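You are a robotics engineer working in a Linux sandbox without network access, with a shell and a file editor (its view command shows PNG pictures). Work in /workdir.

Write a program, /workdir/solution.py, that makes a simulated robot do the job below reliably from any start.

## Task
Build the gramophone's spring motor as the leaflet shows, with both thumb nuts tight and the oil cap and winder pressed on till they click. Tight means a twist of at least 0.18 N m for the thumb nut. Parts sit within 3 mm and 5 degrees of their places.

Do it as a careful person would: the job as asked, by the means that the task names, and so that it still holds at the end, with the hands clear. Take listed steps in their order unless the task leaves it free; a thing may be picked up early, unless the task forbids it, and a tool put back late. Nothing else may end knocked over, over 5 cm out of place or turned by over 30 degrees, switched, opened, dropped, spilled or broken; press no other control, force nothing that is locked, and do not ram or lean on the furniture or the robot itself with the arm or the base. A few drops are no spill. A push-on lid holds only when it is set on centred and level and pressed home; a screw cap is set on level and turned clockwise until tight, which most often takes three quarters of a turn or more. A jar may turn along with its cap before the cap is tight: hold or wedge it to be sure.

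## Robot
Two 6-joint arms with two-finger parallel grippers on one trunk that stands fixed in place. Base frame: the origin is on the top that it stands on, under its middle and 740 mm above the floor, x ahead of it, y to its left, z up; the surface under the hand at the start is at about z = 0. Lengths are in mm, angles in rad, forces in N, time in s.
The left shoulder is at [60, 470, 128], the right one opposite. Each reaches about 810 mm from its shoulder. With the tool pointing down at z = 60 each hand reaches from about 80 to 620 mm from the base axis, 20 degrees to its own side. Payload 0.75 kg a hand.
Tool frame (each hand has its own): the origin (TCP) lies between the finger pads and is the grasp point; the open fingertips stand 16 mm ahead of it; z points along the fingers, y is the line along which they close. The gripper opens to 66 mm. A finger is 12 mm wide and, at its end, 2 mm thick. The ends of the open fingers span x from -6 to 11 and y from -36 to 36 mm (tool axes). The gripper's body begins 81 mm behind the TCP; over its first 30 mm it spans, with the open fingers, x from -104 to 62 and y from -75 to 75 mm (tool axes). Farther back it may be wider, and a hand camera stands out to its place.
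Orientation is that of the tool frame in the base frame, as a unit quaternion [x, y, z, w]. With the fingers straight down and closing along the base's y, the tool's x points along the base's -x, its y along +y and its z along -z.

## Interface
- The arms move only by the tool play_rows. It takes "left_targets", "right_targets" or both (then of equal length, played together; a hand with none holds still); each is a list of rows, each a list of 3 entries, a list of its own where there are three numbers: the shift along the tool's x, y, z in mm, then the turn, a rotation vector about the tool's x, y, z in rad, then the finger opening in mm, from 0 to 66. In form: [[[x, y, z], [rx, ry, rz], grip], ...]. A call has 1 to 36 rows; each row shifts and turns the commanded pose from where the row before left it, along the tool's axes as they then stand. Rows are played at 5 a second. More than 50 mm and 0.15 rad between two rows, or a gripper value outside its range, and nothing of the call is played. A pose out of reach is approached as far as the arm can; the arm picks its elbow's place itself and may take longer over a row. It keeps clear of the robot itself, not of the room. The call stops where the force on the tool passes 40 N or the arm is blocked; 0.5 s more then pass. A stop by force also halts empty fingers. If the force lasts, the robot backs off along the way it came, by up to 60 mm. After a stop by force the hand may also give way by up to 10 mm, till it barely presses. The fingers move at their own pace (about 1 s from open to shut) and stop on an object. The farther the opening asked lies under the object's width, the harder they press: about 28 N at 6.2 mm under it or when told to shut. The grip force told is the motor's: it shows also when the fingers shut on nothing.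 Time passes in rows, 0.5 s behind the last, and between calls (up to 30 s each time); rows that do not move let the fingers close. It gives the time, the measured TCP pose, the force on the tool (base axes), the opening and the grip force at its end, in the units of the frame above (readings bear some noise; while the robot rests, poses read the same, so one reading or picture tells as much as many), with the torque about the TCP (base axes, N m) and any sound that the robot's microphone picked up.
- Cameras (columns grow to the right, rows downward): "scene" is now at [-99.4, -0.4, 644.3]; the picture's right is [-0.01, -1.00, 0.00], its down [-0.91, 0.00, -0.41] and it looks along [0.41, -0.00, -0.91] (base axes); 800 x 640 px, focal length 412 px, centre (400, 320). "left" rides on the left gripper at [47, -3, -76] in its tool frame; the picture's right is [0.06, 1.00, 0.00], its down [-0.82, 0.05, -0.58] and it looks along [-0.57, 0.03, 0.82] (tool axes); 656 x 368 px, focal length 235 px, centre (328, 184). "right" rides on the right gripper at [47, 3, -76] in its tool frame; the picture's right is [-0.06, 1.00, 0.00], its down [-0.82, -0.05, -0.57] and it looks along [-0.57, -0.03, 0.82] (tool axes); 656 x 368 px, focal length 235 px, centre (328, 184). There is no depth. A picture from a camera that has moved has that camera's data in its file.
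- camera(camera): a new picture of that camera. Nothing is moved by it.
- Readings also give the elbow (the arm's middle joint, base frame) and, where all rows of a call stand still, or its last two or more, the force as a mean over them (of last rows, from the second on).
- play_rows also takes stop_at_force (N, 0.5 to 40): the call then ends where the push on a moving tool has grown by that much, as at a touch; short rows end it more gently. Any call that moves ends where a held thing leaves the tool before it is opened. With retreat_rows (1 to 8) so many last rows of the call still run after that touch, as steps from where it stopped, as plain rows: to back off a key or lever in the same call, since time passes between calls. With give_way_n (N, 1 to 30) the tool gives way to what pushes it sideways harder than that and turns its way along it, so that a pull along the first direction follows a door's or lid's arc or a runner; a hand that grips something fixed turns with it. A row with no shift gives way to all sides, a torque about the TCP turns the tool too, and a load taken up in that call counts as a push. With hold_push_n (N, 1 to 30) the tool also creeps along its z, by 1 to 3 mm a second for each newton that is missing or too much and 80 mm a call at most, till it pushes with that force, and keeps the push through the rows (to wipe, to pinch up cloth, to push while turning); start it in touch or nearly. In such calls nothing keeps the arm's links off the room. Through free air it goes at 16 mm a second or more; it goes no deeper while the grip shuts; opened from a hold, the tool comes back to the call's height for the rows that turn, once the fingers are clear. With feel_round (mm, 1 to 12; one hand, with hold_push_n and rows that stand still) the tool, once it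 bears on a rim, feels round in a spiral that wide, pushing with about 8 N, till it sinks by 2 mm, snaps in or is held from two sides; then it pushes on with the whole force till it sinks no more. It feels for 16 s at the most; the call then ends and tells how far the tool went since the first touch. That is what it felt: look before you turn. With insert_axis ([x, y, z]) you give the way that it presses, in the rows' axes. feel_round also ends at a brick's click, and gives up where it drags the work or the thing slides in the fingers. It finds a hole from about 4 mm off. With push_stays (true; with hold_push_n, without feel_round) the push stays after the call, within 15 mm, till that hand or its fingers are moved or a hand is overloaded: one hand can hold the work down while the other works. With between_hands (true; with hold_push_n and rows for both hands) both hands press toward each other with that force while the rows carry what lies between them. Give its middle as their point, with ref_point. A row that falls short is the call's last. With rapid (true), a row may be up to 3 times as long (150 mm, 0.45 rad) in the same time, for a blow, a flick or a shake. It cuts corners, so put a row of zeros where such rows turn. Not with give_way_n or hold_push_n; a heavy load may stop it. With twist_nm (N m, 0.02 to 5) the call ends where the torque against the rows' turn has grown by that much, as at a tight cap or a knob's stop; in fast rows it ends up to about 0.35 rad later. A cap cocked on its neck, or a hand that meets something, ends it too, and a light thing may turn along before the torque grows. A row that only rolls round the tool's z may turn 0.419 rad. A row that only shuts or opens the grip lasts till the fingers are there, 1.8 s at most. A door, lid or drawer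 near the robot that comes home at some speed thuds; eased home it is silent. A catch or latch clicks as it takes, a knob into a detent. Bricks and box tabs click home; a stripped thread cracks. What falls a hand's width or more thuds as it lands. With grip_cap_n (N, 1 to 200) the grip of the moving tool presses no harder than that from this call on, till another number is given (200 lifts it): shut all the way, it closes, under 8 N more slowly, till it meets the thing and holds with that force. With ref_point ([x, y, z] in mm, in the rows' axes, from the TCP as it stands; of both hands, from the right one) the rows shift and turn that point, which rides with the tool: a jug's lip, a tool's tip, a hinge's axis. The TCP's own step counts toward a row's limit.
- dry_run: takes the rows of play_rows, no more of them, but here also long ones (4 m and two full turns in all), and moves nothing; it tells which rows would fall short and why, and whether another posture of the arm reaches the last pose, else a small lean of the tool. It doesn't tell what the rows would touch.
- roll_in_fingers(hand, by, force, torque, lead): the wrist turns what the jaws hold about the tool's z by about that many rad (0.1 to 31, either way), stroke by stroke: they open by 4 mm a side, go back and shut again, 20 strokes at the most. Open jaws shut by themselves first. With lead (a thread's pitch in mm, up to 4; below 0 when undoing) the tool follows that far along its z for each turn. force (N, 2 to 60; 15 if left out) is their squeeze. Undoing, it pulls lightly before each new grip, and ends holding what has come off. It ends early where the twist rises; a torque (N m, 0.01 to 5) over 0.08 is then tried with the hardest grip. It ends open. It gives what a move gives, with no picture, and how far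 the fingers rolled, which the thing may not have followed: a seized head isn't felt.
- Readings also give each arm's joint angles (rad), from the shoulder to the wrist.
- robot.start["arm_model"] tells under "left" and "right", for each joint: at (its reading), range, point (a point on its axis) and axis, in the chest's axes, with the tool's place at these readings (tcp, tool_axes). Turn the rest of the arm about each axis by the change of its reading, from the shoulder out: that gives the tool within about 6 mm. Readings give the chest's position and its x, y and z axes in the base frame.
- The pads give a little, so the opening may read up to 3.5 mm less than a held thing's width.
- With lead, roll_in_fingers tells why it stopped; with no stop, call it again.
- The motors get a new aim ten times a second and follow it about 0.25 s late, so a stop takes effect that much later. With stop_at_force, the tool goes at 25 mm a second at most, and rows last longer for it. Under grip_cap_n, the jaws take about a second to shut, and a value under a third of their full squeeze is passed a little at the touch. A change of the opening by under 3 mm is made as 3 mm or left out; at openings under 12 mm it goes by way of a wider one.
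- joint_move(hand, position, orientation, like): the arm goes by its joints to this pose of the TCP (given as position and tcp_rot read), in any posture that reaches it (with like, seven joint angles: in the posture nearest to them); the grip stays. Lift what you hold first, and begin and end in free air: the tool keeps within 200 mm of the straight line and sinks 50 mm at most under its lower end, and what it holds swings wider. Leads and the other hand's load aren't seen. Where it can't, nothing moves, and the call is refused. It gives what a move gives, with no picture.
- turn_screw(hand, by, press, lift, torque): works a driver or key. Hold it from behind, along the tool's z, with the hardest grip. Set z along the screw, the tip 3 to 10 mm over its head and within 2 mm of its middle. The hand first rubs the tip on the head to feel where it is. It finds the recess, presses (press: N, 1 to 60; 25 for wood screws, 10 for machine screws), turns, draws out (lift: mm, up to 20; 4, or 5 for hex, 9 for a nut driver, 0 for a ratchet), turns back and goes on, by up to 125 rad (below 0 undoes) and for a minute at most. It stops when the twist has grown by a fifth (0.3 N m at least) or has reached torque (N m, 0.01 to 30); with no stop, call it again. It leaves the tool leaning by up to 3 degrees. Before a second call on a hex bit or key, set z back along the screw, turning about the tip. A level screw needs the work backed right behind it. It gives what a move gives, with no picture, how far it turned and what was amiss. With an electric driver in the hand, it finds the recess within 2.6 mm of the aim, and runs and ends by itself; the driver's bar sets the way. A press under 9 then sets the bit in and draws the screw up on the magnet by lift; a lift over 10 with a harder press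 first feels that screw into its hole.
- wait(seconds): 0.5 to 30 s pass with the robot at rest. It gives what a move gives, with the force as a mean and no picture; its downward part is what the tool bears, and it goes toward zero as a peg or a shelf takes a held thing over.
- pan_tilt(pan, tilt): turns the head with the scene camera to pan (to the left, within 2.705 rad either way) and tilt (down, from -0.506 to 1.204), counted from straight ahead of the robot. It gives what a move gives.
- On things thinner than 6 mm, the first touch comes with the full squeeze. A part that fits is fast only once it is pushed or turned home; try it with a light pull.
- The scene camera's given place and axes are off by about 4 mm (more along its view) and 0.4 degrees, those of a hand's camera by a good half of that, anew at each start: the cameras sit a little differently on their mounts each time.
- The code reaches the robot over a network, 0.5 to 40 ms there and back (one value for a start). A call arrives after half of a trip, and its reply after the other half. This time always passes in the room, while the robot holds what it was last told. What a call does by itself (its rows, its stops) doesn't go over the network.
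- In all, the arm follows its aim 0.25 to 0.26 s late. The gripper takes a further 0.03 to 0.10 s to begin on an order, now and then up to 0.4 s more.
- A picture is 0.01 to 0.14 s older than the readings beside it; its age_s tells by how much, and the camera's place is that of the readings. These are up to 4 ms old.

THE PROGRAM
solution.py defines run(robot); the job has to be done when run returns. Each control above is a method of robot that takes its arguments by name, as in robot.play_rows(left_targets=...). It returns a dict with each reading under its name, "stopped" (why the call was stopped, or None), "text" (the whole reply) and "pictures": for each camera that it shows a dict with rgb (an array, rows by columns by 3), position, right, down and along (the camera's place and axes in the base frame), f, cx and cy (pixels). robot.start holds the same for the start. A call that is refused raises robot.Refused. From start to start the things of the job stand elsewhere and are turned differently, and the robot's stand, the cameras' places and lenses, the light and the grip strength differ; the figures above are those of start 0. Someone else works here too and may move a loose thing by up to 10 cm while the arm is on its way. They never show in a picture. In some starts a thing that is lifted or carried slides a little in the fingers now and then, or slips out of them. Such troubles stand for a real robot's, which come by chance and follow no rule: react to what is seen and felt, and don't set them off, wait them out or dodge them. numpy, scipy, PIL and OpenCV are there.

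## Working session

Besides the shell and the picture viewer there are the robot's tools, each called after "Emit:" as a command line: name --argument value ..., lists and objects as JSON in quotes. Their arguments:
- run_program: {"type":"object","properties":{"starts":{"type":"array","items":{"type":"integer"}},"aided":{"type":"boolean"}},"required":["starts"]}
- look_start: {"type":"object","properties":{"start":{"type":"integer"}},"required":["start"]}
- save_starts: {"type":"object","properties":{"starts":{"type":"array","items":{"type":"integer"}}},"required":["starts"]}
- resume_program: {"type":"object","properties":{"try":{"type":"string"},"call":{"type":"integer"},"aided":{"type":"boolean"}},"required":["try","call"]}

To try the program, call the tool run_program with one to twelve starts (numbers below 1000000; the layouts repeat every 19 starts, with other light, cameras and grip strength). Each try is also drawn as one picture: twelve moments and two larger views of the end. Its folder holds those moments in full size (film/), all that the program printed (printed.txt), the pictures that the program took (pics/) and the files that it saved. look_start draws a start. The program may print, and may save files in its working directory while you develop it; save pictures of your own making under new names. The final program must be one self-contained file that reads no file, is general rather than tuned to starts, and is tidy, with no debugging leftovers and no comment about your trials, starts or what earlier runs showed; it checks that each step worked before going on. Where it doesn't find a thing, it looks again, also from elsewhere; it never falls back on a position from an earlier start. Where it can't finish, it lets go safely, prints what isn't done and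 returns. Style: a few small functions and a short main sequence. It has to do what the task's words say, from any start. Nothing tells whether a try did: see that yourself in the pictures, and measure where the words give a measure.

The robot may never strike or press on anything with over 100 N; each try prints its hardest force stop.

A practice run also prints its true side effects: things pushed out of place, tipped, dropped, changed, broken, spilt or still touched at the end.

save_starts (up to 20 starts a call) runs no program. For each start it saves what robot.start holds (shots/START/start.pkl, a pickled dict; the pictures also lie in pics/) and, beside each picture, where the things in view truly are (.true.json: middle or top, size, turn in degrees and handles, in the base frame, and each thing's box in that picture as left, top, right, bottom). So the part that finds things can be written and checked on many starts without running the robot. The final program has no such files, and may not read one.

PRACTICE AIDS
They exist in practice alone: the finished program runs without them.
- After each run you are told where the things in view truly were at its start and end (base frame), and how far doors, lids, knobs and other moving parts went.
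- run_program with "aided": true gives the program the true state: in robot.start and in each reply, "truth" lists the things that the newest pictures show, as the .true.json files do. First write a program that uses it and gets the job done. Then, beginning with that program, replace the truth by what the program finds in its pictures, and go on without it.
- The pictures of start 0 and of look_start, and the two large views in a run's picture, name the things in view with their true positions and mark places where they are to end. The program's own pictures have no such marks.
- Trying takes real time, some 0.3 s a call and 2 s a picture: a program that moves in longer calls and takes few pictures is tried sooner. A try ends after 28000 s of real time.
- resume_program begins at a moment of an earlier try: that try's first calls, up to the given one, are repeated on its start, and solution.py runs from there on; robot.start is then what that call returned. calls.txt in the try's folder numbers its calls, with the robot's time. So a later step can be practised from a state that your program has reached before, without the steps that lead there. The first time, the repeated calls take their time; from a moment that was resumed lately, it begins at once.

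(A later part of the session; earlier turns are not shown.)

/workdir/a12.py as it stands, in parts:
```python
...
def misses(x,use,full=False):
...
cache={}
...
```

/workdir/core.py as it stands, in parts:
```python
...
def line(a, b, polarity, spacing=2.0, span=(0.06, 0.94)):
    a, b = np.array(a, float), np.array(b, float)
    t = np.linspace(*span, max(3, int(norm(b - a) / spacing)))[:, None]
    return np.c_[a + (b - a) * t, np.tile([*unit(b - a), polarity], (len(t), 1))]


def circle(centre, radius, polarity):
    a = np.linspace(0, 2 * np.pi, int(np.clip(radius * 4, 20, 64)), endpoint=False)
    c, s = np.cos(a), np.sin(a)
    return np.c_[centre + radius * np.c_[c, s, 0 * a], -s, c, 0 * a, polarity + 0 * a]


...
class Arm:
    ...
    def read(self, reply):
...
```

```bash
cd /workdir && ls && cat core.py && cat calib.py && cat solution.py
```

```text
__pycache__
a1.py
a10.py
a11.py
a12.py
a2.py
a3.py
a4.py
a5.py
a6.py
a7.py
a8.py
a9.py
calib.py
core.py
dev.py
kin.py
mont.py
pics
runs
shots
solution.py
start0
vis.py
w
import cv2
import numpy as np
from scipy.optimize import least_squares
from scipy.spatial.transform import Rotation

inv = np.linalg.inv
norm = np.linalg.norm
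X, Y, Z = np.eye(3)


# ---------------------------------------------------------------- geometry

def pose(position=(0, 0, 0), turn=(0, 0, 0)):
    """A 4x4 pose from a position and a rotation vector."""
    T = np.eye(4)
    T[:3, :3] = cv2.Rodrigues(np.array(turn, float))[0]
    T[:3, 3] = position
    return T


def turn_of(T):
    return Rotation.from_matrix(T[:3, :3]).as_rotvec()


def twist(x):
    return pose(x[:3], x[3:])


def twist_of(T):
    return np.r_[T[:3, 3], turn_of(T)]


def gap(a, b):
    """Shift and turn, in world axes, that lead from pose a to pose b."""
    return np.r_[b[:3, 3] - a[:3, 3], turn_of(b @ inv(a))]


def moved(T, shift=(0, 0, 0), turn=(0, 0, 0)):
    """T shifted, and turned about its own origin, in world axes."""
    out = pose(turn=turn) @ T
    out[:3, 3] = T[:3, 3] + shift
    return out


def between(a, b, step, turn_step=0.13):
    """Evenly spaced poses on the straight way from a to b, b included."""
    d = gap(a, b)
    n = int(np.ceil(max(norm(d[:3]) / step, norm(d[3:]) / turn_step, 1)))
    return [moved(a, d[:3] * i / n, d[3:] * i / n) for i in range(1, n + 1)]


def apply(T, points):
    return np.asarray(points) @ T[:3, :3].T + T[:3, 3]


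def unit(v):
    return v / (norm(v, axis=-1, keepdims=True) + 1e-12)


def heading(v):
    return np.arctan2(v[1], v[0])


def wrap(angle):
    return (angle + np.pi) % (2 * np.pi) - np.pi


def hand_down(position, yaw):
    """Tool pose with the fingers down and the camera looking along yaw."""
    return pose(position, Z * yaw) @ pose(turn=Y * np.pi)


# ---------------------------------------------------------------- outlines
# An outline is an array with a row for each edge point: position, tangent and polarity
# (+1 or -1: which side is the brighter; 0: either).

def line(a, b, polarity, spacing=2.0, span=(0.06, 0.94)):
    a, b = np.array(a, float), np.array(b, float)
    t = np.linspace(*span, max(3, int(norm(b - a) / spacing)))[:, None]
    return np.c_[a + (b - a) * t, np.tile([*unit(b - a), polarity], (len(t), 1))]


def circle(centre, radius, polarity):
    a = np.linspace(0, 2 * np.pi, int(np.clip(radius * 4, 20, 64)), endpoint=False)
    c, s = np.cos(a), np.sin(a)
    return np.c_[centre + radius * np.c_[c, s, 0 * a], -s, c, 0 * a, polarity + 0 * a]


def corners(x0, x1, y0, y1, z):
    return np.array([[x0, y0, z], [x1, y0, z], [x1, y1, z], [x0, y1, z]], float)


def sides(polygon):
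    return zip(polygon, np.roll(polygon, -1, 0))


PLATE_TOP = 18.0
LABEL = corners(-51, -33, -50, 50, PLATE_TOP + 0.4)
FINGER = np.array([[18.95, 24.96, -36.55], [8.93, 0.25, 15.75], [-0.98, -0.07, 14.92], [-31.33, 8.44, -67.47]])


def bed_outline(eye, rounding=3.0):
    """The dark plate's silhouette, with its rounded edges, and the bright label on it."""
    edges = [line(a, b, -1) for a, b in sides(LABEL)]
    for a, b in sides(corners(rounding - 55, 55 - rounding, rounding - 115, 115 - rounding, PLATE_TOP - rounding)):
        outward = unit((a + b) * [1, 1, 0])
        wall = Z * (10 - 2 * rounding) * ((eye - a) @ outward > rounding)
        tangent = unit(np.cross(b - a, eye - a + wall))
        shift = rounding * tangent * np.sign(tangent @ outward) - wall
        edges.append(line(a + shift, b + shift, 1, 3.0, (0.03, 0.97)))
    return np.vstack(edges)


def finger_points(opening):
    return [(FINGER + Y * opening / 2) * [1, side, 1] for side in (1, -1)]


def finger_outline(opening):
    spans = (0.3, 0.93), (0.25, 0.8), (0.05, 0.85)
    return np.vstack([line(f[i], f[i + 1], side, 2.0, spans[i])
                      for side, f in zip((1, -1), finger_points(opening)) for i in range(3)])


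# ---------------------------------------------------------------- pictures

class View:
    """A picture, the pose of its camera, and which of its pixels are free to be used."""

    def __init__(self, picture, camera):
        self.rgb, self.f, self.camera = picture["rgb"], picture["f"], camera
        self.centre = np.array([picture["cx"], picture["cy"]]) - 0.5
        self.smooth = cv2.GaussianBlur(self.rgb.astype(np.float32), (0, 0), 0.7)
        self.free = np.zeros(self.rgb.shape[:2], np.uint8)
        self.free[1:-1, 1:-1] = 1

    def pixels(self, points):
        p = apply(inv(self.camera), points)
        return p[..., :2] / np.maximum(p[..., 2:], 5) * self.f + self.centre

    def hide(self, polygon, margin=2):
        polygon = np.int32(np.clip(polygon, -3000, 3000).round())
        cv2.fillPoly(self.free, [polygon], 0)
        cv2.polylines(self.free, [polygon], True, 0, 2 * margin)

    def sample(self, image, at):
        at = at.astype(np.float32)
        return cv2.remap(image, at[..., 0], at[..., 1], cv2.INTER_LINEAR)

    def traced(self, T, outline):
        """Pixels and pixel normals of an outline at pose T."""
        at = self.pixels(apply(T, outline[:, :3]))
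        along = unit(self.pixels(apply(T, outline[:, :3] + 0.1 * outline[:, 3:6])) - at)
        return at, along[:, ::-1] * [-1, 1]

    def contrast(self, at, normals, polarity):
        """Strength of the edge across each normal; nan where the picture isn't free."""
        step = self.sample(self.smooth, at + normals) - self.sample(self.smooth, at - normals)
        strength = np.where(polarity == 0, norm(step, axis=-1) / 1.5, polarity * step[..., :2].mean(-1))
        free = self.sample(self.free.astype(np.float32), at) > 0.99
        return np.where(free, strength, np.nan)

    def edges(self, T, outline, reach):
        """The best edge within reach of each outline point: pixels, normals and weights."""
        at, normals = self.traced(T, outline)
        s = np.arange(-reach - 2, reach + 2.1, 0.5)
        strength = self.contrast(at[:, None] + normals[:, None] * s[:, None], normals[:, None], outline[:, 6:])
        padded = np.nan_to_num(strength)
        peak = (padded >= np.roll(padded, 1, 1)) & (padded >= np.roll(padded, -1, 1))
        rating = peak * np.sqrt(np.maximum(padded, 0)) * np.exp(-0.5 * (s / reach) ** 2)
        best = rating[:, 4:-4].argmax(1) + 4
        rows = np.arange(len(at))
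        near = strength[rows[:, None], best[:, None] + np.arange(-2, 3)]
        usable = np.isfinite(near).all(1) & (rating[rows, best] > 0)
        near = np.nan_to_num(near)
        hump = np.maximum(near - 0.6 * near[:, 2:3], 0)
        offset = s[best] + hump @ np.arange(-1, 1.1, 0.5) / (hump.sum(1) + 1e-9)
        weight = usable * np.clip((near[:, 2] - 4) / 16, 0, 1)
        return at + normals * offset[:, None], normals, weight, np.isfinite(strength[:, len(s) // 2])


def slide(view, T, outline, reach):
    """T, shifted across the line of sight to where the outline best meets the picture's edges."""
    points = outline(apply(inv(T), view.camera[:3, 3]))
    at, normals = view.traced(T, points)
    s = np.linspace(-reach, reach, 2 * int(reach / 1.5) + 1)
    shifts = np.stack(np.meshgrid(s, s), -1).reshape(-1, 2)
    strength = view.contrast(at[:, None] + shifts, normals[:, None], points[:, 6:])
    best = shifts[np.clip(np.nan_to_num(strength, nan=8), 0, 30).sum(0).argmax()]
    depth = np.median(apply(inv(view.camera) @ T, points[:, :3])[:, 2])
    return moved(T, view.camera[:3, :2] @ best * depth / view.f)


def fit(view, prior, outline, spread, reaches=(6, 4, 3, 2, 2), start=None):
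    """Fits an outline to the picture. Gives its pose, the information gained and the share of it found."""
    stiffness = np.diag(1 / np.array(spread, float) ** 2)
    T = prior if start is None else start
    for reach in reaches:
        points = outline(apply(inv(T), view.camera[:3, 3]))
        targets, normals, weight, visible = view.edges(T, points, reach)
        for softness in (0.6, 0.4, 0.25, 0.25):
            local = inv(view.camera) @ T
            p = apply(local, points[:, :3])
            p[:, 2] = np.maximum(p[:, 2], 5)
            miss = ((p[:, :2] / p[:, 2:] * view.f + view.centre - targets) * normals).sum(1)
            g = np.c_[normals, -(normals * p[:, :2]).sum(1) / p[:, 2]] * view.f / p[:, 2:] @ local[:3, :3]
            J = np.c_[g, np.cross(points[:, :3], g)]
            w = weight / (1 + (miss / (reach * softness * 1.5)) ** 2) ** 2 / (0.5 * reach) ** 2
            information = J.T @ (J * w[:, None])
            pull = J.T @ (w * miss) + stiffness @ twist_of(inv(prior) @ T)
            T = T @ twist(-np.linalg.solve(information + stiffness, pull))
    found = (weight * (abs(miss) < 1)).sum() / max(visible.sum(), 0.2 * len(points))
    return T, information, found


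# ---------------------------------------------------------------- the arms

JOINTS = [0, 1, 3, 4, 5, 6]
FRICTION = np.array([2.5, 14, 8, 3.5, 3.5, 2.5]) / 1000    # how far each joint trails its aim


def reading_pose(reply, side):
    return pose(reply[side + "_position"], Rotation.from_quat(reply[side + "_tcp_rot"]).as_rotvec())


def camera_pose(picture):
    T = pose(picture["position"])
    T[:3, :3] = Rotation.from_matrix(np.c_[picture["right"], picture["down"], picture["along"]]).as_matrix()
    return T


class Arm:
    """One arm with its hand camera. Poses are true ones: the joints' zero errors are taken out."""

    def __init__(self, robot, side):
        self.robot, self.side = robot, side
        model, chest = robot.start["arm_model"][side], np.array(robot.start["chest position"])
        self.home = np.array(model["at"])[JOINTS]
        self.points = np.array(model["point"])[JOINTS] + chest
        self.axes = unit(np.array(model["axis"])[JOINTS])
        self.limits = np.array(model["range"])[JOINTS]
        self.tool = pose(model["tcp"] + chest, Rotation.from_matrix(np.transpose(model["tool_axes"])).as_rotvec())
        self.shoulder = self.points[1]
        self.mount = inv(reading_pose(robot.start, side)) @ camera_pose(robot.start["pictures"][side])
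        self.zero, self.sag = np.zeros(6), np.zeros(6)
        self.read(robot.start)
        self.aim, self.grip = self.q.copy(), 66.0

    def chain(self, q):
        """Tool pose and Jacobian at true joint angles q."""
        T, axes, points = np.eye(4), [], []
        for axis, point, angle in zip(self.axes, self.points, q - self.home):
            axes.append(T[:3, :3] @ axis)
            points.append(apply(T, point))
            T = T @ pose(point, axis * angle) @ pose(-point)
        T = T @ self.tool
        return T, np.vstack([np.cross(axes, T[:3, 3] - points).T, np.transpose(axes)])

    def solve(self, goal, q):
        """True joint angles for a pose, near q; None if it is out of reach."""
        for _ in range(40):
            T, J = self.chain(q)
            miss = gap(T, goal)
            if norm(miss * [1, 1, 1, 200, 200, 200]) < 0.01:
                return q
            change = np.linalg.lstsq(J, miss, rcond=None)[0]
            q = q + change / max(1, abs(change).max() / 0.3)
        return None

    def read(self, reply):
        q = np.array(reply[self.side + "_joint angles"])[JOINTS]
        T, J = self.chain(q)
        miss = reply[self.side + "_position"] - T[:3, 3]
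        self.q = q + J[:3].T @ np.linalg.solve(J[:3] @ J[:3].T + 200 ** 2 * np.eye(3), miss)
        self.opening = reply[self.side + "_opening"]
        self.force = np.array(reply[self.side + "_contact_force"])
        self.reply = reply

    @property
    def pose(self):
        return self.chain(self.q + self.zero)[0]

    def play(self, aims, **options):
        """Plays joint aims (as the motors count them) as rows."""
        poses = [self.chain(q)[0] for q in [self.aim] + aims]
        rows = []
        for a, b in zip(poses, poses[1:]):
            steps = [a] + between(a, b, 48, 0.145)
            for step in (inv(s) @ t for s, t in zip(steps, steps[1:])):
                rows.append([step[:3, 3].tolist(), turn_of(step).tolist(), float(self.grip)])
        before = self.q
        for i in range(0, len(rows), 36):
            self.read(self.robot.play_rows(**{self.side + "_targets": rows[i:i + 36]}, **options))
        self.aim = aims[-1]
        return self.q - before

    def move(self, *goals, step=30):
        """Goes along straight lines through the goals, aiming ahead of the joints' friction."""
        path, T = [self.q + self.zero], self.pose
        for goal in goals:
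            for waypoint in between(T, goal, step):
                path.append(self.solve(waypoint, path[-1]))
            T = goal
        leads = [FRICTION * np.clip((b - a) / 0.002, -1, 1) for a, b in zip(path, path[1:])]
        self.play([q - self.zero + lead + self.sag for q, lead in zip(path[1:], leads)])
        running = abs(path[-1] - path[-2]) > 0.004
        self.sag += 0.7 * running * (path[-1] - self.zero - self.q)

    def settle(self, goal, lateral=0.4, vertical=1.0, tries=12):
        """Closes in on a pose; small sideways misses are left to the light joints."""
        extra = np.zeros(6)
        for n in range(tries):
            T, J = self.chain(self.q + self.zero)
            miss = gap(T, goal)
            coarse = abs(miss[2]) > vertical or norm(miss[3:]) > 0.012
            if not coarse and norm(miss[:2]) < lateral:
                break
            if coarse:
                wanted = np.linalg.solve(J, miss)
            else:
                weights = np.array([1, 1, 0, 40, 40, 60])
                wanted = np.zeros(6)
                wanted[[0, 3, 4, 5]] = np.linalg.lstsq(J[:, [0, 3, 4, 5]] * weights[:, None], miss * weights, rcond=None)[0]
            active = abs(wanted) > 0.0004 + 0.1 * FRICTION
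            extra = np.where(extra * wanted > 0, extra, 0)
            aim = self.q + wanted + self.sag + 0.8 * FRICTION * np.sign(wanted) + extra
            went = self.play([np.where(active, aim, self.aim)])
            extra += active * (abs(went) < 0.5 * abs(wanted)) * np.sign(wanted) * (0.0005 + 0.2 * FRICTION)
        return gap(self.pose, goal), n

    def set_grip(self, opening, **options):
        self.grip = float(np.clip(opening, 0, 66))
        self.play([self.aim], **options)

    def look(self):
        picture = self.robot.camera(camera=self.side)["pictures"][self.side]
        return self.view(picture)

    def view(self, picture):
        tool = self.pose
        view = View(picture, tool @ self.mount)
        for a, b, c, d in (view.pixels(apply(tool, f)) for f in finger_points(self.opening)):
            knuckle = a + (b - a) * 0.25
            edge = knuckle + (knuckle - view.centre) * [9, 0]
            view.hide(np.array([d, c, b, knuckle, edge, [edge[0], d[1] + 99]]))
        return view

    def find_fingers(self):
        """Corrects the camera's place on the hand by the fingers that it sees."""
        view = View(self.robot.camera(camera=self.side)["pictures"][self.side], self.mount)
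        T, _, found = fit(view, np.eye(4), lambda eye: finger_outline(self.opening),
                          [3, 3, 3, 0.003, 0.003, 0.003], (14, 10, 6, 4, 2, 2))
        if found > 0.5:
            self.mount = inv(T) @ self.mount
        return found
from core import *
def sight_bed(arm, bed, reach):
    view = arm.look()
    spread=[30, 30, 15, 0.08, 0.08, 0.1]
    best=None
    for yaw in (0,-.06,.06):
        start = slide(view, moved(bed,turn=Z*yaw), bed_outline, reach)
        out = fit(view, bed, bed_outline, spread, (12,8,6,4,3,2,2), start)
        if best is None or out[2]>best[2]: best=out
        if best[2]>.85: break
    T, information, found=best
    noise = np.diag([.3,.3,.3,.0015,.0015,.0015])**2
    weight = np.linalg.cholesky(inv(inv(information+1e-6*np.eye(6))+noise)).T
    return dict(arm=arm, q=arm.q, seen=inv(view.camera)@T, weight=weight, found=found, mount=arm.mount, rgb=view.rgb)
def calibrate(arms, sights, bed0):
    def unpack(x): return moved(bed0,[x[0],x[1],0],Z*x[2]), dict(zip(arms,x[3:].reshape(2,-1)))
    spread=np.r_[6,6,.02,np.tile([.04]*6+[.5,.5,.7,.003,.003,.003],2)]
    def misses(x):
        bed,e=unpack(x*spread)
        return np.concatenate([s['weight']@twist_of(inv(s['arm'].chain(s['q']+e[s['arm']][:6])[0]@s['mount']@twist(e[s['arm']][6:])@s['seen'])@bed) for s in sights]+[x])
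    S=least_squares(misses,np.zeros(len(spread)),loss='soft_l1',f_scale=2)
    bed,e=unpack(S.x*spread)
    for a in arms: a.zero=e[a][:6]
    return bed,e,S
import sys,pickle,time; sys.path.insert(0,'/workdir')
from calib import *
np.set_printoptions(precision=2, suppress=True, linewidth=200)
def run(robot):
    log=[]
    for side in('left','right'):
        a=Arm(robot,side);s=np.sign(a.shoulder[1])
        G=hand_down([330,s*300,220],0)
        r=robot.joint_move(hand=side,position=G[:3,3].tolist(),orientation=Rotation.from_matrix(G[:3,:3]).as_quat().tolist(),like=robot.start[side+'_joint angles'])
        a.read(r);a.aim=a.solve(G,a.q);print(r['t'],(a.aim-a.q)*1000)
        def P(q,tag,n=1):
            a.play([q]*n);log.append((side,tag,q.copy(),a.q.copy(),a.force,a.reply['t']))
        for k,G in enumerate([hand_down([200,s*20,130],-s*1.57),hand_down([200,s*270,80],-s*1.2)]):
            q=a.solve(G,a.q);P(a.solve(moved(G,Z*50),q),'go');P(q,'go')
            if side=='right' and k: break
            for j in range(6):
                st=[1.5,4,3,2,2,2][j]/1000
                for sg,n in((1,8),(-1,16),(1,8)):
                    for i in range(n): q=q+np.eye(6)[j]*sg*st;P(q,(k,j))
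                P(q,'wait',10)
        P(a.solve(moved(a.pose,Z*80),a.q),'go');P(a.solve(hand_down([330,s*400,200],0),a.q),'go')
    pickle.dump(log,open('log.pkl','wb'))
```

```bash
cd /workdir && cat > a13.py <<'E'
import pickle,numpy as np,cv2
L=pickle.load(open('runs/009_start10/log.pkl','rb'))
try:
    import matplotlib; print('mpl',matplotlib.__version__)
except Exception as e: print(e)
img=np.full((3*330,6*300,3),255,np.uint8)
for r,(side,k) in enumerate([('left',0),('left',1),('right',0)]):
  for j in range(6):
    S=[l for l in L if l[0]==side and l[1]==(k,j)]
    if not S: continue
    a=np.array([l[2][j] for l in S])*1000;q=np.array([l[3][j] for l in S])*1000
    m=a.mean();a-=m;q-=m
    sc=140/max(abs(a).max(),abs(q).max())
    ox,oy=j*300+150,r*330+165
    cv2.line(img,(ox-140,oy+140),(ox+140,oy-140),(200,200,200))
    P=np.c_[ox+a*sc,oy-q*sc].astype(int)
    for i in range(len(P)):
        cv2.circle(img,tuple(P[i]),3,(255,0,0) if i<8 else (0,0,255) if i<24 else (0,150,0),-1)
        if i: cv2.line(img,tuple(P[i-1]),tuple(P[i]),(100,100,100))
    cv2.putText(img,f'{side}{k} j{j} +-{140/sc:.0f}',(ox-140,oy-145),0,.5,(0,0,0))
    print(side,k,j,np.round(a-q,1).tolist())
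cv2.imwrite('w/st.png',img)
print([round(l[5],2) for l in L[:12]])
E
python3 a13.py
```

```text
No module named 'matplotlib'
left 0 0 [-2.6, -1.2, 0.3, 1.0, 2.4, 2.9, 2.2, 3.0, 0.9, -0.5, -0.5, -0.0, -0.1, -1.7, -3.1, -2.3, -3.7, -0.6, -2.1, -1.2, -2.8, -1.5, -3.1, -4.5, -2.9, -1.3, 0.2, 1.5, 3.1, 3.2, 3.1, 2.2]
left 0 1 [-7.4, -5.5, -1.5, -4.8, -7.0, -4.1, -6.2, -3.7, -7.9, -12.0, -15.8, -19.9, -23.6, -27.4, -31.6, -35.0, -38.2, -30.1, -33.9, -37.5, -38.0, -30.8, -34.0, -33.5, -28.9, -24.7, -20.5, -16.5, -12.3, -9.0, -8.0, -4.4]
left 0 2 [-2.1, -1.6, 1.1, -0.8, 2.0, 4.8, 3.1, 0.1, -3.3, -6.0, -4.9, -7.5, -6.1, -5.6, -6.4, -7.6, -8.8, -5.9, -8.0, -5.8, -6.5, -8.7, -9.6, -10.7, -7.9, -5.2, -3.5, -5.2, -3.1, -4.4, -1.8, 0.7]
left 0 3 [4.0, 4.1, 6.0, 8.0, 10.0, 0.1, 2.1, 4.1, 2.0, 0.0, -2.3, -2.4, -4.4, -6.4, -0.1, -2.1, -4.1, -6.1, -6.3, 0.7, -1.3, -3.3, -5.3, -7.3, -5.3, -3.3, -1.3, 0.7, 2.7, 2.7, 4.7, 6.7]
left 0 4 [1.8, -1.7, 0.4, 2.3, 3.8, 5.9, -0.4, 1.5, -0.5, -4.7, -4.4, -6.2, -7.3, -2.1, -4.1, -6.1, -2.2, -4.2, -6.1, -1.5, -3.5, -7.0, -2.0, -4.0, -2.0, 0.0, 2.0, 2.0, 3.9, 5.5, -6.5, -5.7]
left 0 5 [4.4, -2.6, -0.6, 1.4, 3.4, 5.4, -1.6, 0.4, -1.6, -3.6, -5.6, 1.4, -0.6, -2.6, -4.6, 0.4, -1.6, -3.6, -5.6, -7.6, -4.6, -6.6, -8.6, -10.6, -8.6, -6.6, -4.6, -2.6, -0.6, 1.4, 3.4, 5.4]
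left 1 0 [3.3, 4.8, 6.2, 6.0, 4.3, 3.3, 3.6, -0.1, -1.5, -3.0, -5.0, -6.4, -7.6, -9.1, -7.3, -7.3, -4.2, -4.9, -6.4, -8.1, -3.6, -5.0, 0.2, 2.1, 3.5, 5.0, 3.4, 2.6, 2.6, 2.1, 0.2, 0.5]
left 1 1 [-1.6, -3.8, -1.1, 0.7, -1.5, -3.1, -1.3, -2.4, -6.6, -10.4, -14.4, -18.8, -15.8, -19.6, -14.7, -18.7, -22.5, -17.9, -21.7, -17.0, -20.8, -14.5, -17.3, -17.7, -12.3, -8.3, -4.3, 0.2, -4.9, -4.1, -7.2, -3.2]
left 1 2 [-1.1, 1.9, 3.4, 3.1, 1.4, -3.6, -0.5, 1.9, -1.5, -4.7, -7.7, -10.4, -12.1, -10.0, -8.8, -6.6, -7.1, -9.2, -10.4, -11.6, -12.8, -12.8, -11.6, -6.8, -3.8, -0.7, 0.6, -1.5, 0.0, 2.7, 4.0, 2.7]
left 1 3 [1.7, 0.9, 2.8, 4.8, 4.6, 6.6, 8.5, 10.6, 8.5, 6.6, 2.9, 0.9, -1.1, -1.5, -3.5, -5.5, -7.6, -9.3, 3.2, 1.2, -0.8, -2.0, -3.9, -5.8, -3.8, -1.7, 0.3, 2.3, 4.3, 2.7, 4.7, 4.8]
left 1 4 [-1.0, 1.0, 3.0, 4.8, 6.8, 8.6, 2.5, 4.4, 2.6, -0.9, -3.1, -0.7, -2.6, -4.6, -6.5, -3.6, -5.4, -7.4, -3.4, -5.5, -4.3, -6.3, -5.6, -7.9, -5.6, -3.5, -0.1, -0.6, 1.3, 3.3, 5.3, 7.2]
left 1 5 [4.2, 6.2, 8.2, 10.2, 6.2, 8.2, 5.2, 7.2, 5.2, 3.2, 3.2, 1.2, -0.8, 2.2, 0.2, -1.8, -3.8, -3.8, -5.8, -7.8, -7.8, -8.8, -10.8, -12.8, -10.8, -8.8, -2.8, -0.8, 1.2, 3.2, 5.2, -3.8]
right 0 0 [1.3, 2.8, 4.2, 4.8, 5.6, 3.1, 4.4, 3.3, 1.9, -0.3, -1.8, -3.2, -4.2, -5.6, -2.3, -3.0, -2.8, -2.6, -2.6, -4.0, -5.4, -4.5, -5.5, -4.6, -3.0, -1.5, -0.0, 1.5, 2.8, 4.4, 2.5, 3.9]
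right 0 1 [-8.5, -4.7, -11.2, -7.2, -3.5, -9.7, -6.0, -2.1, -6.3, -10.8, -14.7, -18.7, -22.5, -25.9, -30.0, -32.6, -32.6, -32.8, -33.7, -33.2, -32.5, -35.3, -27.8, -31.3, -26.8, -22.7, -18.5, -14.5, -10.6, -6.6, -6.3, -2.7]
right 0 2 [-4.1, -2.5, -3.2, -0.6, -3.0, -4.7, -1.2, -2.3, -6.2, -8.8, -12.2, -8.4, -10.6, -6.3, -3.8, -7.0, -9.4, -9.1, -8.6, -11.5, -13.7, -14.8, -10.2, -13.3, -10.1, -7.3, -5.0, -4.6, -1.7, -7.5, -6.8, -5.1]
right 0 3 [1.8, 3.8, 5.8, 7.7, 7.6, 9.6, 8.6, 9.1, 7.1, 5.1, 3.1, 1.1, -0.8, -2.8, -4.8, -6.8, 0.3, -1.7, -3.7, -4.9, -7.4, -0.4, -2.4, -4.4, -2.4, -0.3, 1.7, 1.7, 3.7, 4.7, 4.6, 4.8]
right 0 4 [2.2, 2.6, 4.0, 6.0, 7.8, 1.5, 1.0, 2.4, 0.5, -2.0, -5.2, -4.2, -6.2, -8.4, -8.6, -8.6, -7.4, -9.3, -7.6, -6.4, -8.2, -6.8, -8.6, -8.9, -3.4, -2.0, -2.5, -0.5, 2.7, 4.7, 6.5, 8.6]
right 0 5 [2.6, 4.6, -0.4, 1.6, 3.6, 3.6, 5.6, -1.4, -3.4, -5.4, -3.4, -5.4, -7.4, -9.4, -11.4, -10.4, -5.4, -5.4, -2.4, -4.4, -6.4, -8.4, -6.4, -8.4, -6.4, -4.4, -2.4, -0.4, 1.6, 5.6, -1.4, 0.6]
[3.9, 4.8, 5.5, 6.2, 6.9, 7.7, 8.4, 9.1, 9.8, 10.5, 11.2, 11.9]
```

View /workdir/w/st.png

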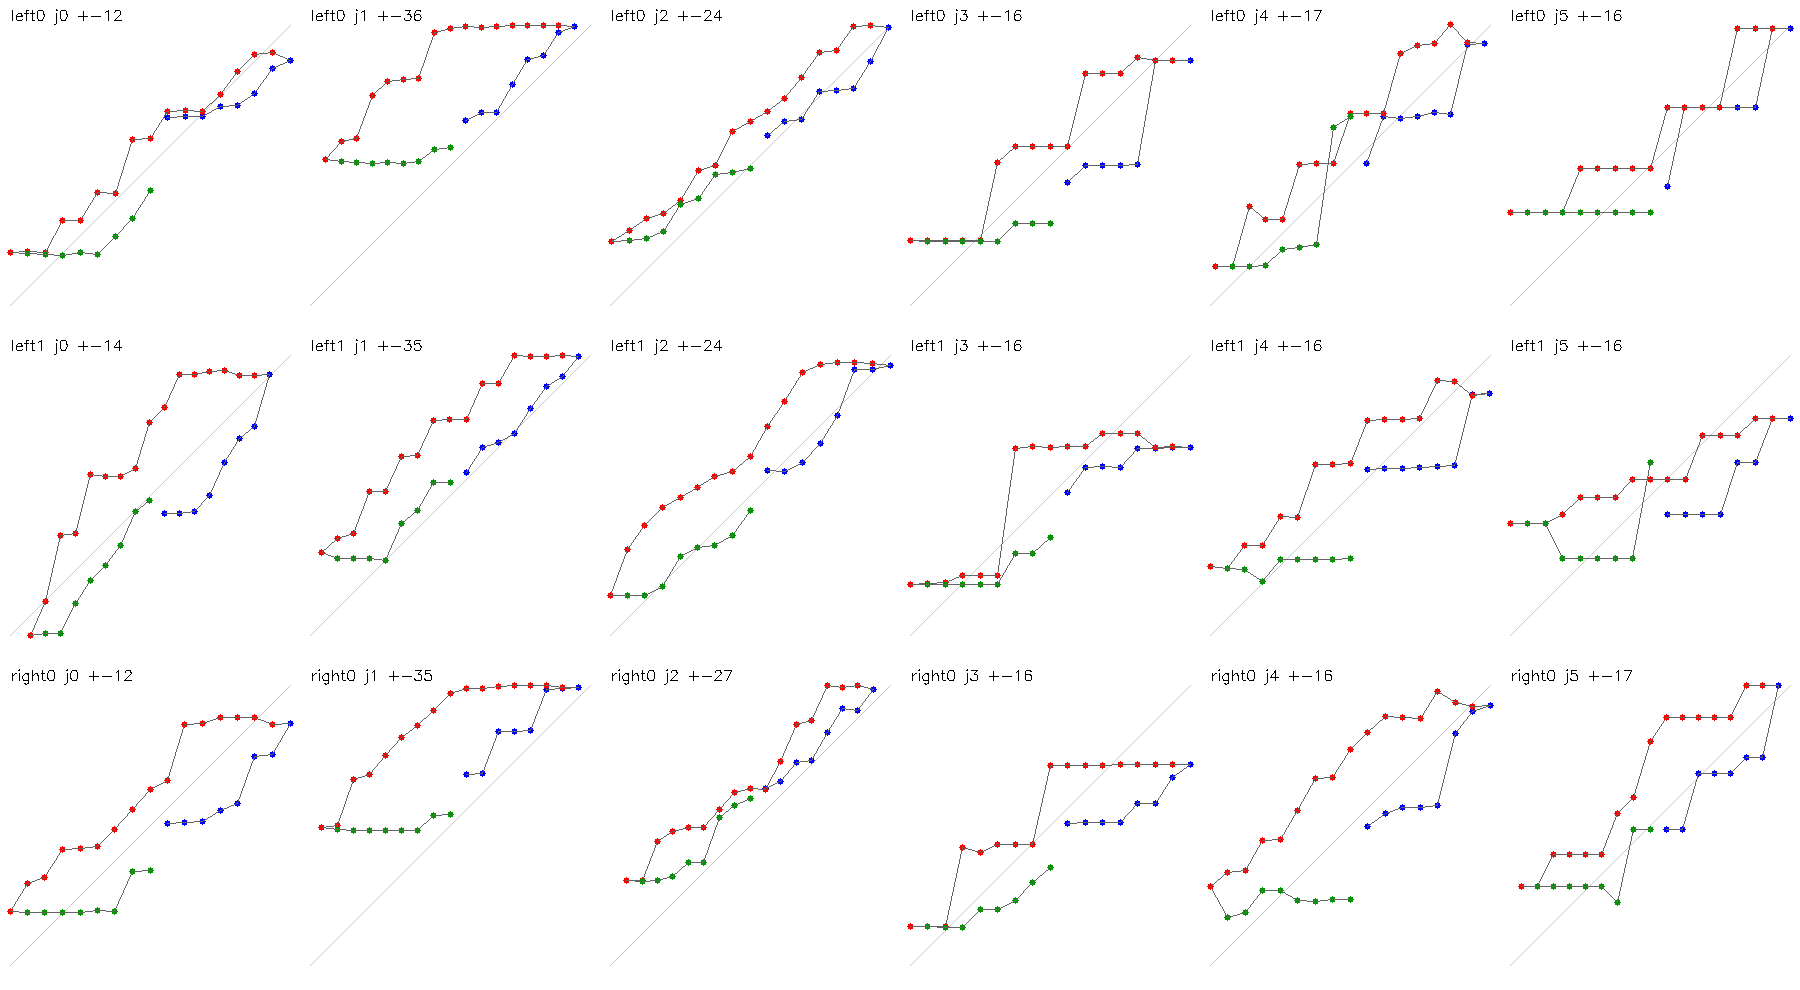

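```bash
cd /workdir && cat a12.py; cat dev.py; python3 -c "
import pickle
S=pickle.load(open('shots/0/start.pkl','rb'))
print(S['arm_model']['left'])
"; ls runs
```

```text
from calib import *
import pickle,types,sys
np.set_printoptions(precision=2, suppress=True, linewidth=200)
runs=[]
for s in (0,1,10):
    D=pickle.load(open(f'runs/008_start{s}/log.pkl','rb'));rb=types.SimpleNamespace(start=D['start'])
    arms={h:Arm(rb,h) for h in('left','right')}
    for o in D['sights']:
        a=o['arm']=arms[o['arm']];T,J=a.chain(o['q']);o['T']=T;o['J']=J
        # gravity moments for unit masses at elbow, wrist, gripper centre, camera side
        Tq=np.eye(4);P=[];A=[]
        for ax,pt,an in zip(a.axes,a.points,o['q']-a.home): A.append(Tq[:3,:3]@ax);P.append(apply(Tq,pt));Tq=Tq@pose(pt,ax*an)@pose(-pt)
        def mom(c,upto): return np.array([-(np.cross(A[j],c-P[j]))[2]*(j<=upto) for j in range(6)])/1000
        o['g']=np.array([mom(P[2],1),mom(P[4],2),mom(apply(T,[0,0,-110]),5)])
    runs.append((arms,D['sights']))
names='c1e c1w c3 c4 c5 bedz mx my mz rx ry rz'.split()
def misses(x,use,full=False):
    g=x[:12]*use;out=[];raw=[]
    for i,(arms,S) in enumerate(runs):
        y=x[12+27*i:39+27*i]*spread;bed=pose([200+y[0],y[1],g[5]],Z*y[2]);e=dict(zip(arms.values(),y[3:].reshape(2,-1)))
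        for o in S:
            m=o['g'];sag=np.array([0,g[0]*m[0,1]+g[1]*m[2,1],g[2]*m[2,2],g[3]*m[2,3],g[4]*m[2,4],0])*.05
            d=o['J']@sag
            key=(i,id(o),e[o['arm']][:6].tobytes())
            if key not in cache: cache[key]=o['arm'].chain(o['q']+e[o['arm']][:6])[0]
            B=moved(cache[key],d[:3],d[3:])@twist(g[6:]*[1,1,1,.005,.005,.005])@o['mount']@twist(e[o['arm']][6:])@o['seen']
            out.append(o['weight']@twist_of(inv(B)@bed));raw.append(gap(bed,B))
    if full: return np.array(raw)*[1,1,1,57.3,57.3,57.3]
    return np.concatenate(out+[x[12:],x[:12]*.1])
cache={}
spread=np.r_[.5,.5,.002,np.tile([.04]*6+[.4,.4,.5,.003,.003,.003],2)]
for use in (np.zeros(12),np.r_[np.ones(6),np.zeros(6)],np.ones(12)):
    S=least_squares(misses,np.zeros(12+81),args=(use,),loss='soft_l1',f_scale=2,max_nfev=12);cache.clear()
    r=misses(S.x,use,True);print(round(S.cost),dict(zip(names,S.x[:12].round(2).tolist())),r.std(0))
print(r[:32])
for i in range(3): y=S.x[12+27*i:39+27*i]*spread;print(y[:2],np.degrees(y[3:9]),np.degrees(y[15:21]))
import numpy as np, cv2, pickle
from scipy.spatial.transform import Rotation as Rot
np.set_printoptions(precision=2, suppress=True, linewidth=200)
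DOWN = np.diag([-1.0, 1.0, -1.0])
def rz(a): return Rot.from_euler('z', a, degrees=True).as_matrix()
def ry(a): return Rot.from_euler('y', a, degrees=True).as_matrix()
def rx(a): return Rot.from_euler('x', a, degrees=True).as_matrix()
class Dev:
    def __init__(s, robot):
        s.r = robot; s.last = robot.start; s.grip = {'left': 66, 'right': 66}; s.log=[]
    def pose(s, h):
        return np.array(s.last[h+'_position']), Rot.from_quat(s.last[h+'_tcp_rot']).as_matrix()
    def rows(s, p0, R0, p1, R1, g, step=40, astep=0.14):
        rv = Rot.from_matrix(R0.T @ R1).as_rotvec()
        n = max(1, int(np.ceil(max(np.linalg.norm(p1-p0)/step, np.linalg.norm(rv)/astep))))
        out=[]; R=R0.copy()
        for i in range(n):
            out.append([list(map(float,R.T@(p1-p0)/n)), list(map(float,rv/n)), float(g)])
            R = R @ Rot.from_rotvec(rv/n).as_matrix()
        return out
    def go(s, h, p, R=None, g=None, step=40, **kw):
        p0,R0 = s.pose(h)
        if R is None: R=R0
        if g is not None: s.grip[h]=g
        rows = s.rows(p0,R0,np.array(p,float),R,s.grip[h],step)
        for i in range(0,len(rows),36):
            s.last = s.r.play_rows(**{h+'_targets': rows[i:i+36]}, **kw)
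        p2,R2 = s.pose(h)
        print(h,'go',np.array(p),'err',p2-p,np.degrees(Rot.from_matrix(R2@R.T).as_rotvec()),'F',s.last[h+'_contact_force'],'stopped',s.last['stopped'],'t',s.last['t'])
        return s.last
{'at': [0.906, 0.27908, 0.0, 1.23255, 0.00052, 1.64637, 0.90216], 'range': [[-3.05433, 3.05433], [-1.81514, 1.22173], [0.0, 0.0], [0.03491, 3.10669], [-3.05433, 3.05433], [-1.8326, 2.19911], [-3.05433, 3.05433]], 'point': [[60.0, 470.0, -48.0], [60.0, 470.0, 0.0], [60.0, 470.0, 0.0], [146.3, 359.9, 272.0], [269.4, 202.8, 283.9], [331.0, 124.2, 289.8], [329.9, 125.5, 185.1]], 'axis': [[0.0, 0.0, -1.0], [0.7871, 0.6168, 0.0], [0.0, 0.0, 0.0], [0.7871, 0.6168, 0.0], [-0.6158, 0.7857, -0.0592], [0.7871, 0.6168, -0.0006], [0.0105, -0.0125, 0.9999]], 'slides': [False, False, False, False, False, False, False], 'tcp': [329.0, 126.7, 90.1], 'tool_axes': [[-0.9999, 0.0032, 0.0098], [0.0033, 0.9999, 0.0125], [-0.0097, 0.0125, -0.9999]]}
002_start13
003_start17
004_start1
005_start0
005_start16
006_start17
006_start3
007_start0
007_start1
007_start10
007_start2
007_start4
007_start6
008_start0
008_start1
008_start10
009_start10
```

```bash
cd /workdir && python3 - <<'E'
s=open('a12.py').read()
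s=s.replace("S=least_squares(misses,np.zeros(12+81),args=(use,),loss='soft_l1',f_scale=2,max_nfev=12);cache.clear()",
"""x=np.zeros(93)
    for it in range(5):
        r=misses(x,use);J=np.array([(misses(x+1e-3*e,use)-r)/1e-3 for e in np.eye(93)]).T
        w=np.ones(len(r)) if it<2 else 1/np.sqrt(1+(r/2.5)**2)
        x=x-np.linalg.lstsq(J*w[:,None],r*w,rcond=None)[0];cache.clear()
    S=types.SimpleNamespace(x=x,cost=(np.minimum(misses(x,use)**2,25)).sum());print('sd',np.sqrt(np.diag(inv(J.T@J)))[:12])""")
open('a12.py','w').write(s)
E
time python3 a12.py
```

```text
sd [10. 10. 10. 10. 10. 10. 10. 10. 10. 10. 10. 10.]
2373 {'c1e': 0.0, 'c1w': 0.0, 'c3': 0.0, 'c4': 0.0, 'c5': 0.0, 'bedz': 0.0, 'mx': 0.0, 'my': 0.0, 'mz': 0.0, 'rx': 0.0, 'ry': 0.0, 'rz': 0.0} [1.22 3.61 1.22 0.43 0.62 0.37]
sd [ 0.3   0.32  0.34  0.29  0.42  0.49 10.   10.   10.   10.   10.   10.  ]
2242 {'c1e': 1.11, 'c1w': -1.22, 'c3': 0.41, 'c4': 0.6, 'c5': 0.5, 'bedz': -0.25, 'mx': -0.0, 'my': 0.0, 'mz': 0.0, 'rx': -0.0, 'ry': 0.0, 'rz': -0.0} [1.19 3.62 1.14 0.41 0.61 0.37]
sd [0.34 0.35 0.35 0.71 0.66 1.29 0.22 0.22 1.07 0.26 0.26 3.11]
2212 {'c1e': 0.95, 'c1w': -1.12, 'c3': 0.24, 'c4': -0.73, 'c5': -0.44, 'bedz': 2.1, 'mx': 0.68, 'my': -0.06, 'mz': -2.31, 'rx': 0.15, 'ry': -0.62, 'rz': -1.71} [1.18 3.65 1.14 0.41 0.61 0.37]
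[[ 0.19 -0.93  0.51  0.85  0.33  0.04]
 [-0.18 -0.84  0.3   1.    0.62  0.09]
 [ 0.23 -0.89  0.91  0.66  0.72 -0.05]
 [ 0.26  2.82  1.1   0.07  1.91  0.04]
 [ 0.28 -0.57  0.33  0.89  0.8   0.07]
 [ 1.81  4.08 -0.49  1.04 -0.43  0.43]
 [-0.37 -1.52  0.21  0.47  0.54 -0.43]
 [-0.28  0.28 -0.07  0.79  0.81  0.06]
 [-3.1   4.25  3.43  0.15  0.97 -0.77]
 [-3.98  9.39  3.76 -0.38  0.71 -1.41]
 [-0.5   8.93  0.53 -0.31  1.28 -0.29]
 [-0.26  7.82  0.84 -1.   -0.54  1.22]
 [-0.98 -1.93 -0.94  0.51  0.18  0.17]
 [ 0.28 -0.42  0.07  0.36 -0.26  0.24]
 [-0.64  5.65  1.33  0.14  1.76 -0.31]
 [ 0.49 -4.98 -0.66  0.82 -0.19 -0.12]
 [-0.11  0.24 -0.21  0.11  0.35  0.09]
 [-0.49 -0.34  0.18 -0.37  0.85 -0.15]
 [-0.11 -0.93  0.55  0.08  0.9  -0.  ]
 [ 0.17  0.14 -0.19  0.12  0.45  0.02]
 [ 0.12  0.14 -1.12  0.37  0.83 -0.14]
 [ 0.21 -0.07 -0.84  0.34 -0.15 -0.01]
 [-0.15 -0.09  0.14 -0.07  0.37  0.05]
 [ 0.    0.15 -0.35  0.04  1.   -0.03]
 [ 0.69  0.67 -0.5   0.16 -0.09  0.08]
 [ 0.85  1.53 -0.16  0.02 -0.15  0.02]
 [ 0.08  0.37 -0.41 -0.01  0.34  0.06]
 [-0.99  1.6  -0.78  0.17  0.01 -0.12]
 [-0.53  0.25 -0.14  0.12 -0.   -0.07]
 [-0.18 -0.3   0.15  0.48 -0.11 -0.23]
 [-0.06  0.23 -0.47  0.08  0.12  0.15]
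 [ 0.14  0.46  0.03  0.12 -0.03  0.1 ]]
[ 2.09 -1.81] [-0.22  1.74 -1.84  2.29 -0.27  0.07] [-0.51  1.29 -0.26 -1.05  1.52  0.46]
[4.2  2.92] [-0.59  1.42 -0.4  -0.81  0.68  0.25] [ 0.79  1.22 -0.38  0.35 -2.8  -0.37]
[-1.79 -0.33] [ 0.09  1.17 -0.02  0.38 -0.35 -3.85] [-0.58  1.27 -0.19  0.7   1.1  -4.46]
real	0m26.570s
user	0m26.837s
sys	0m0.169s
```

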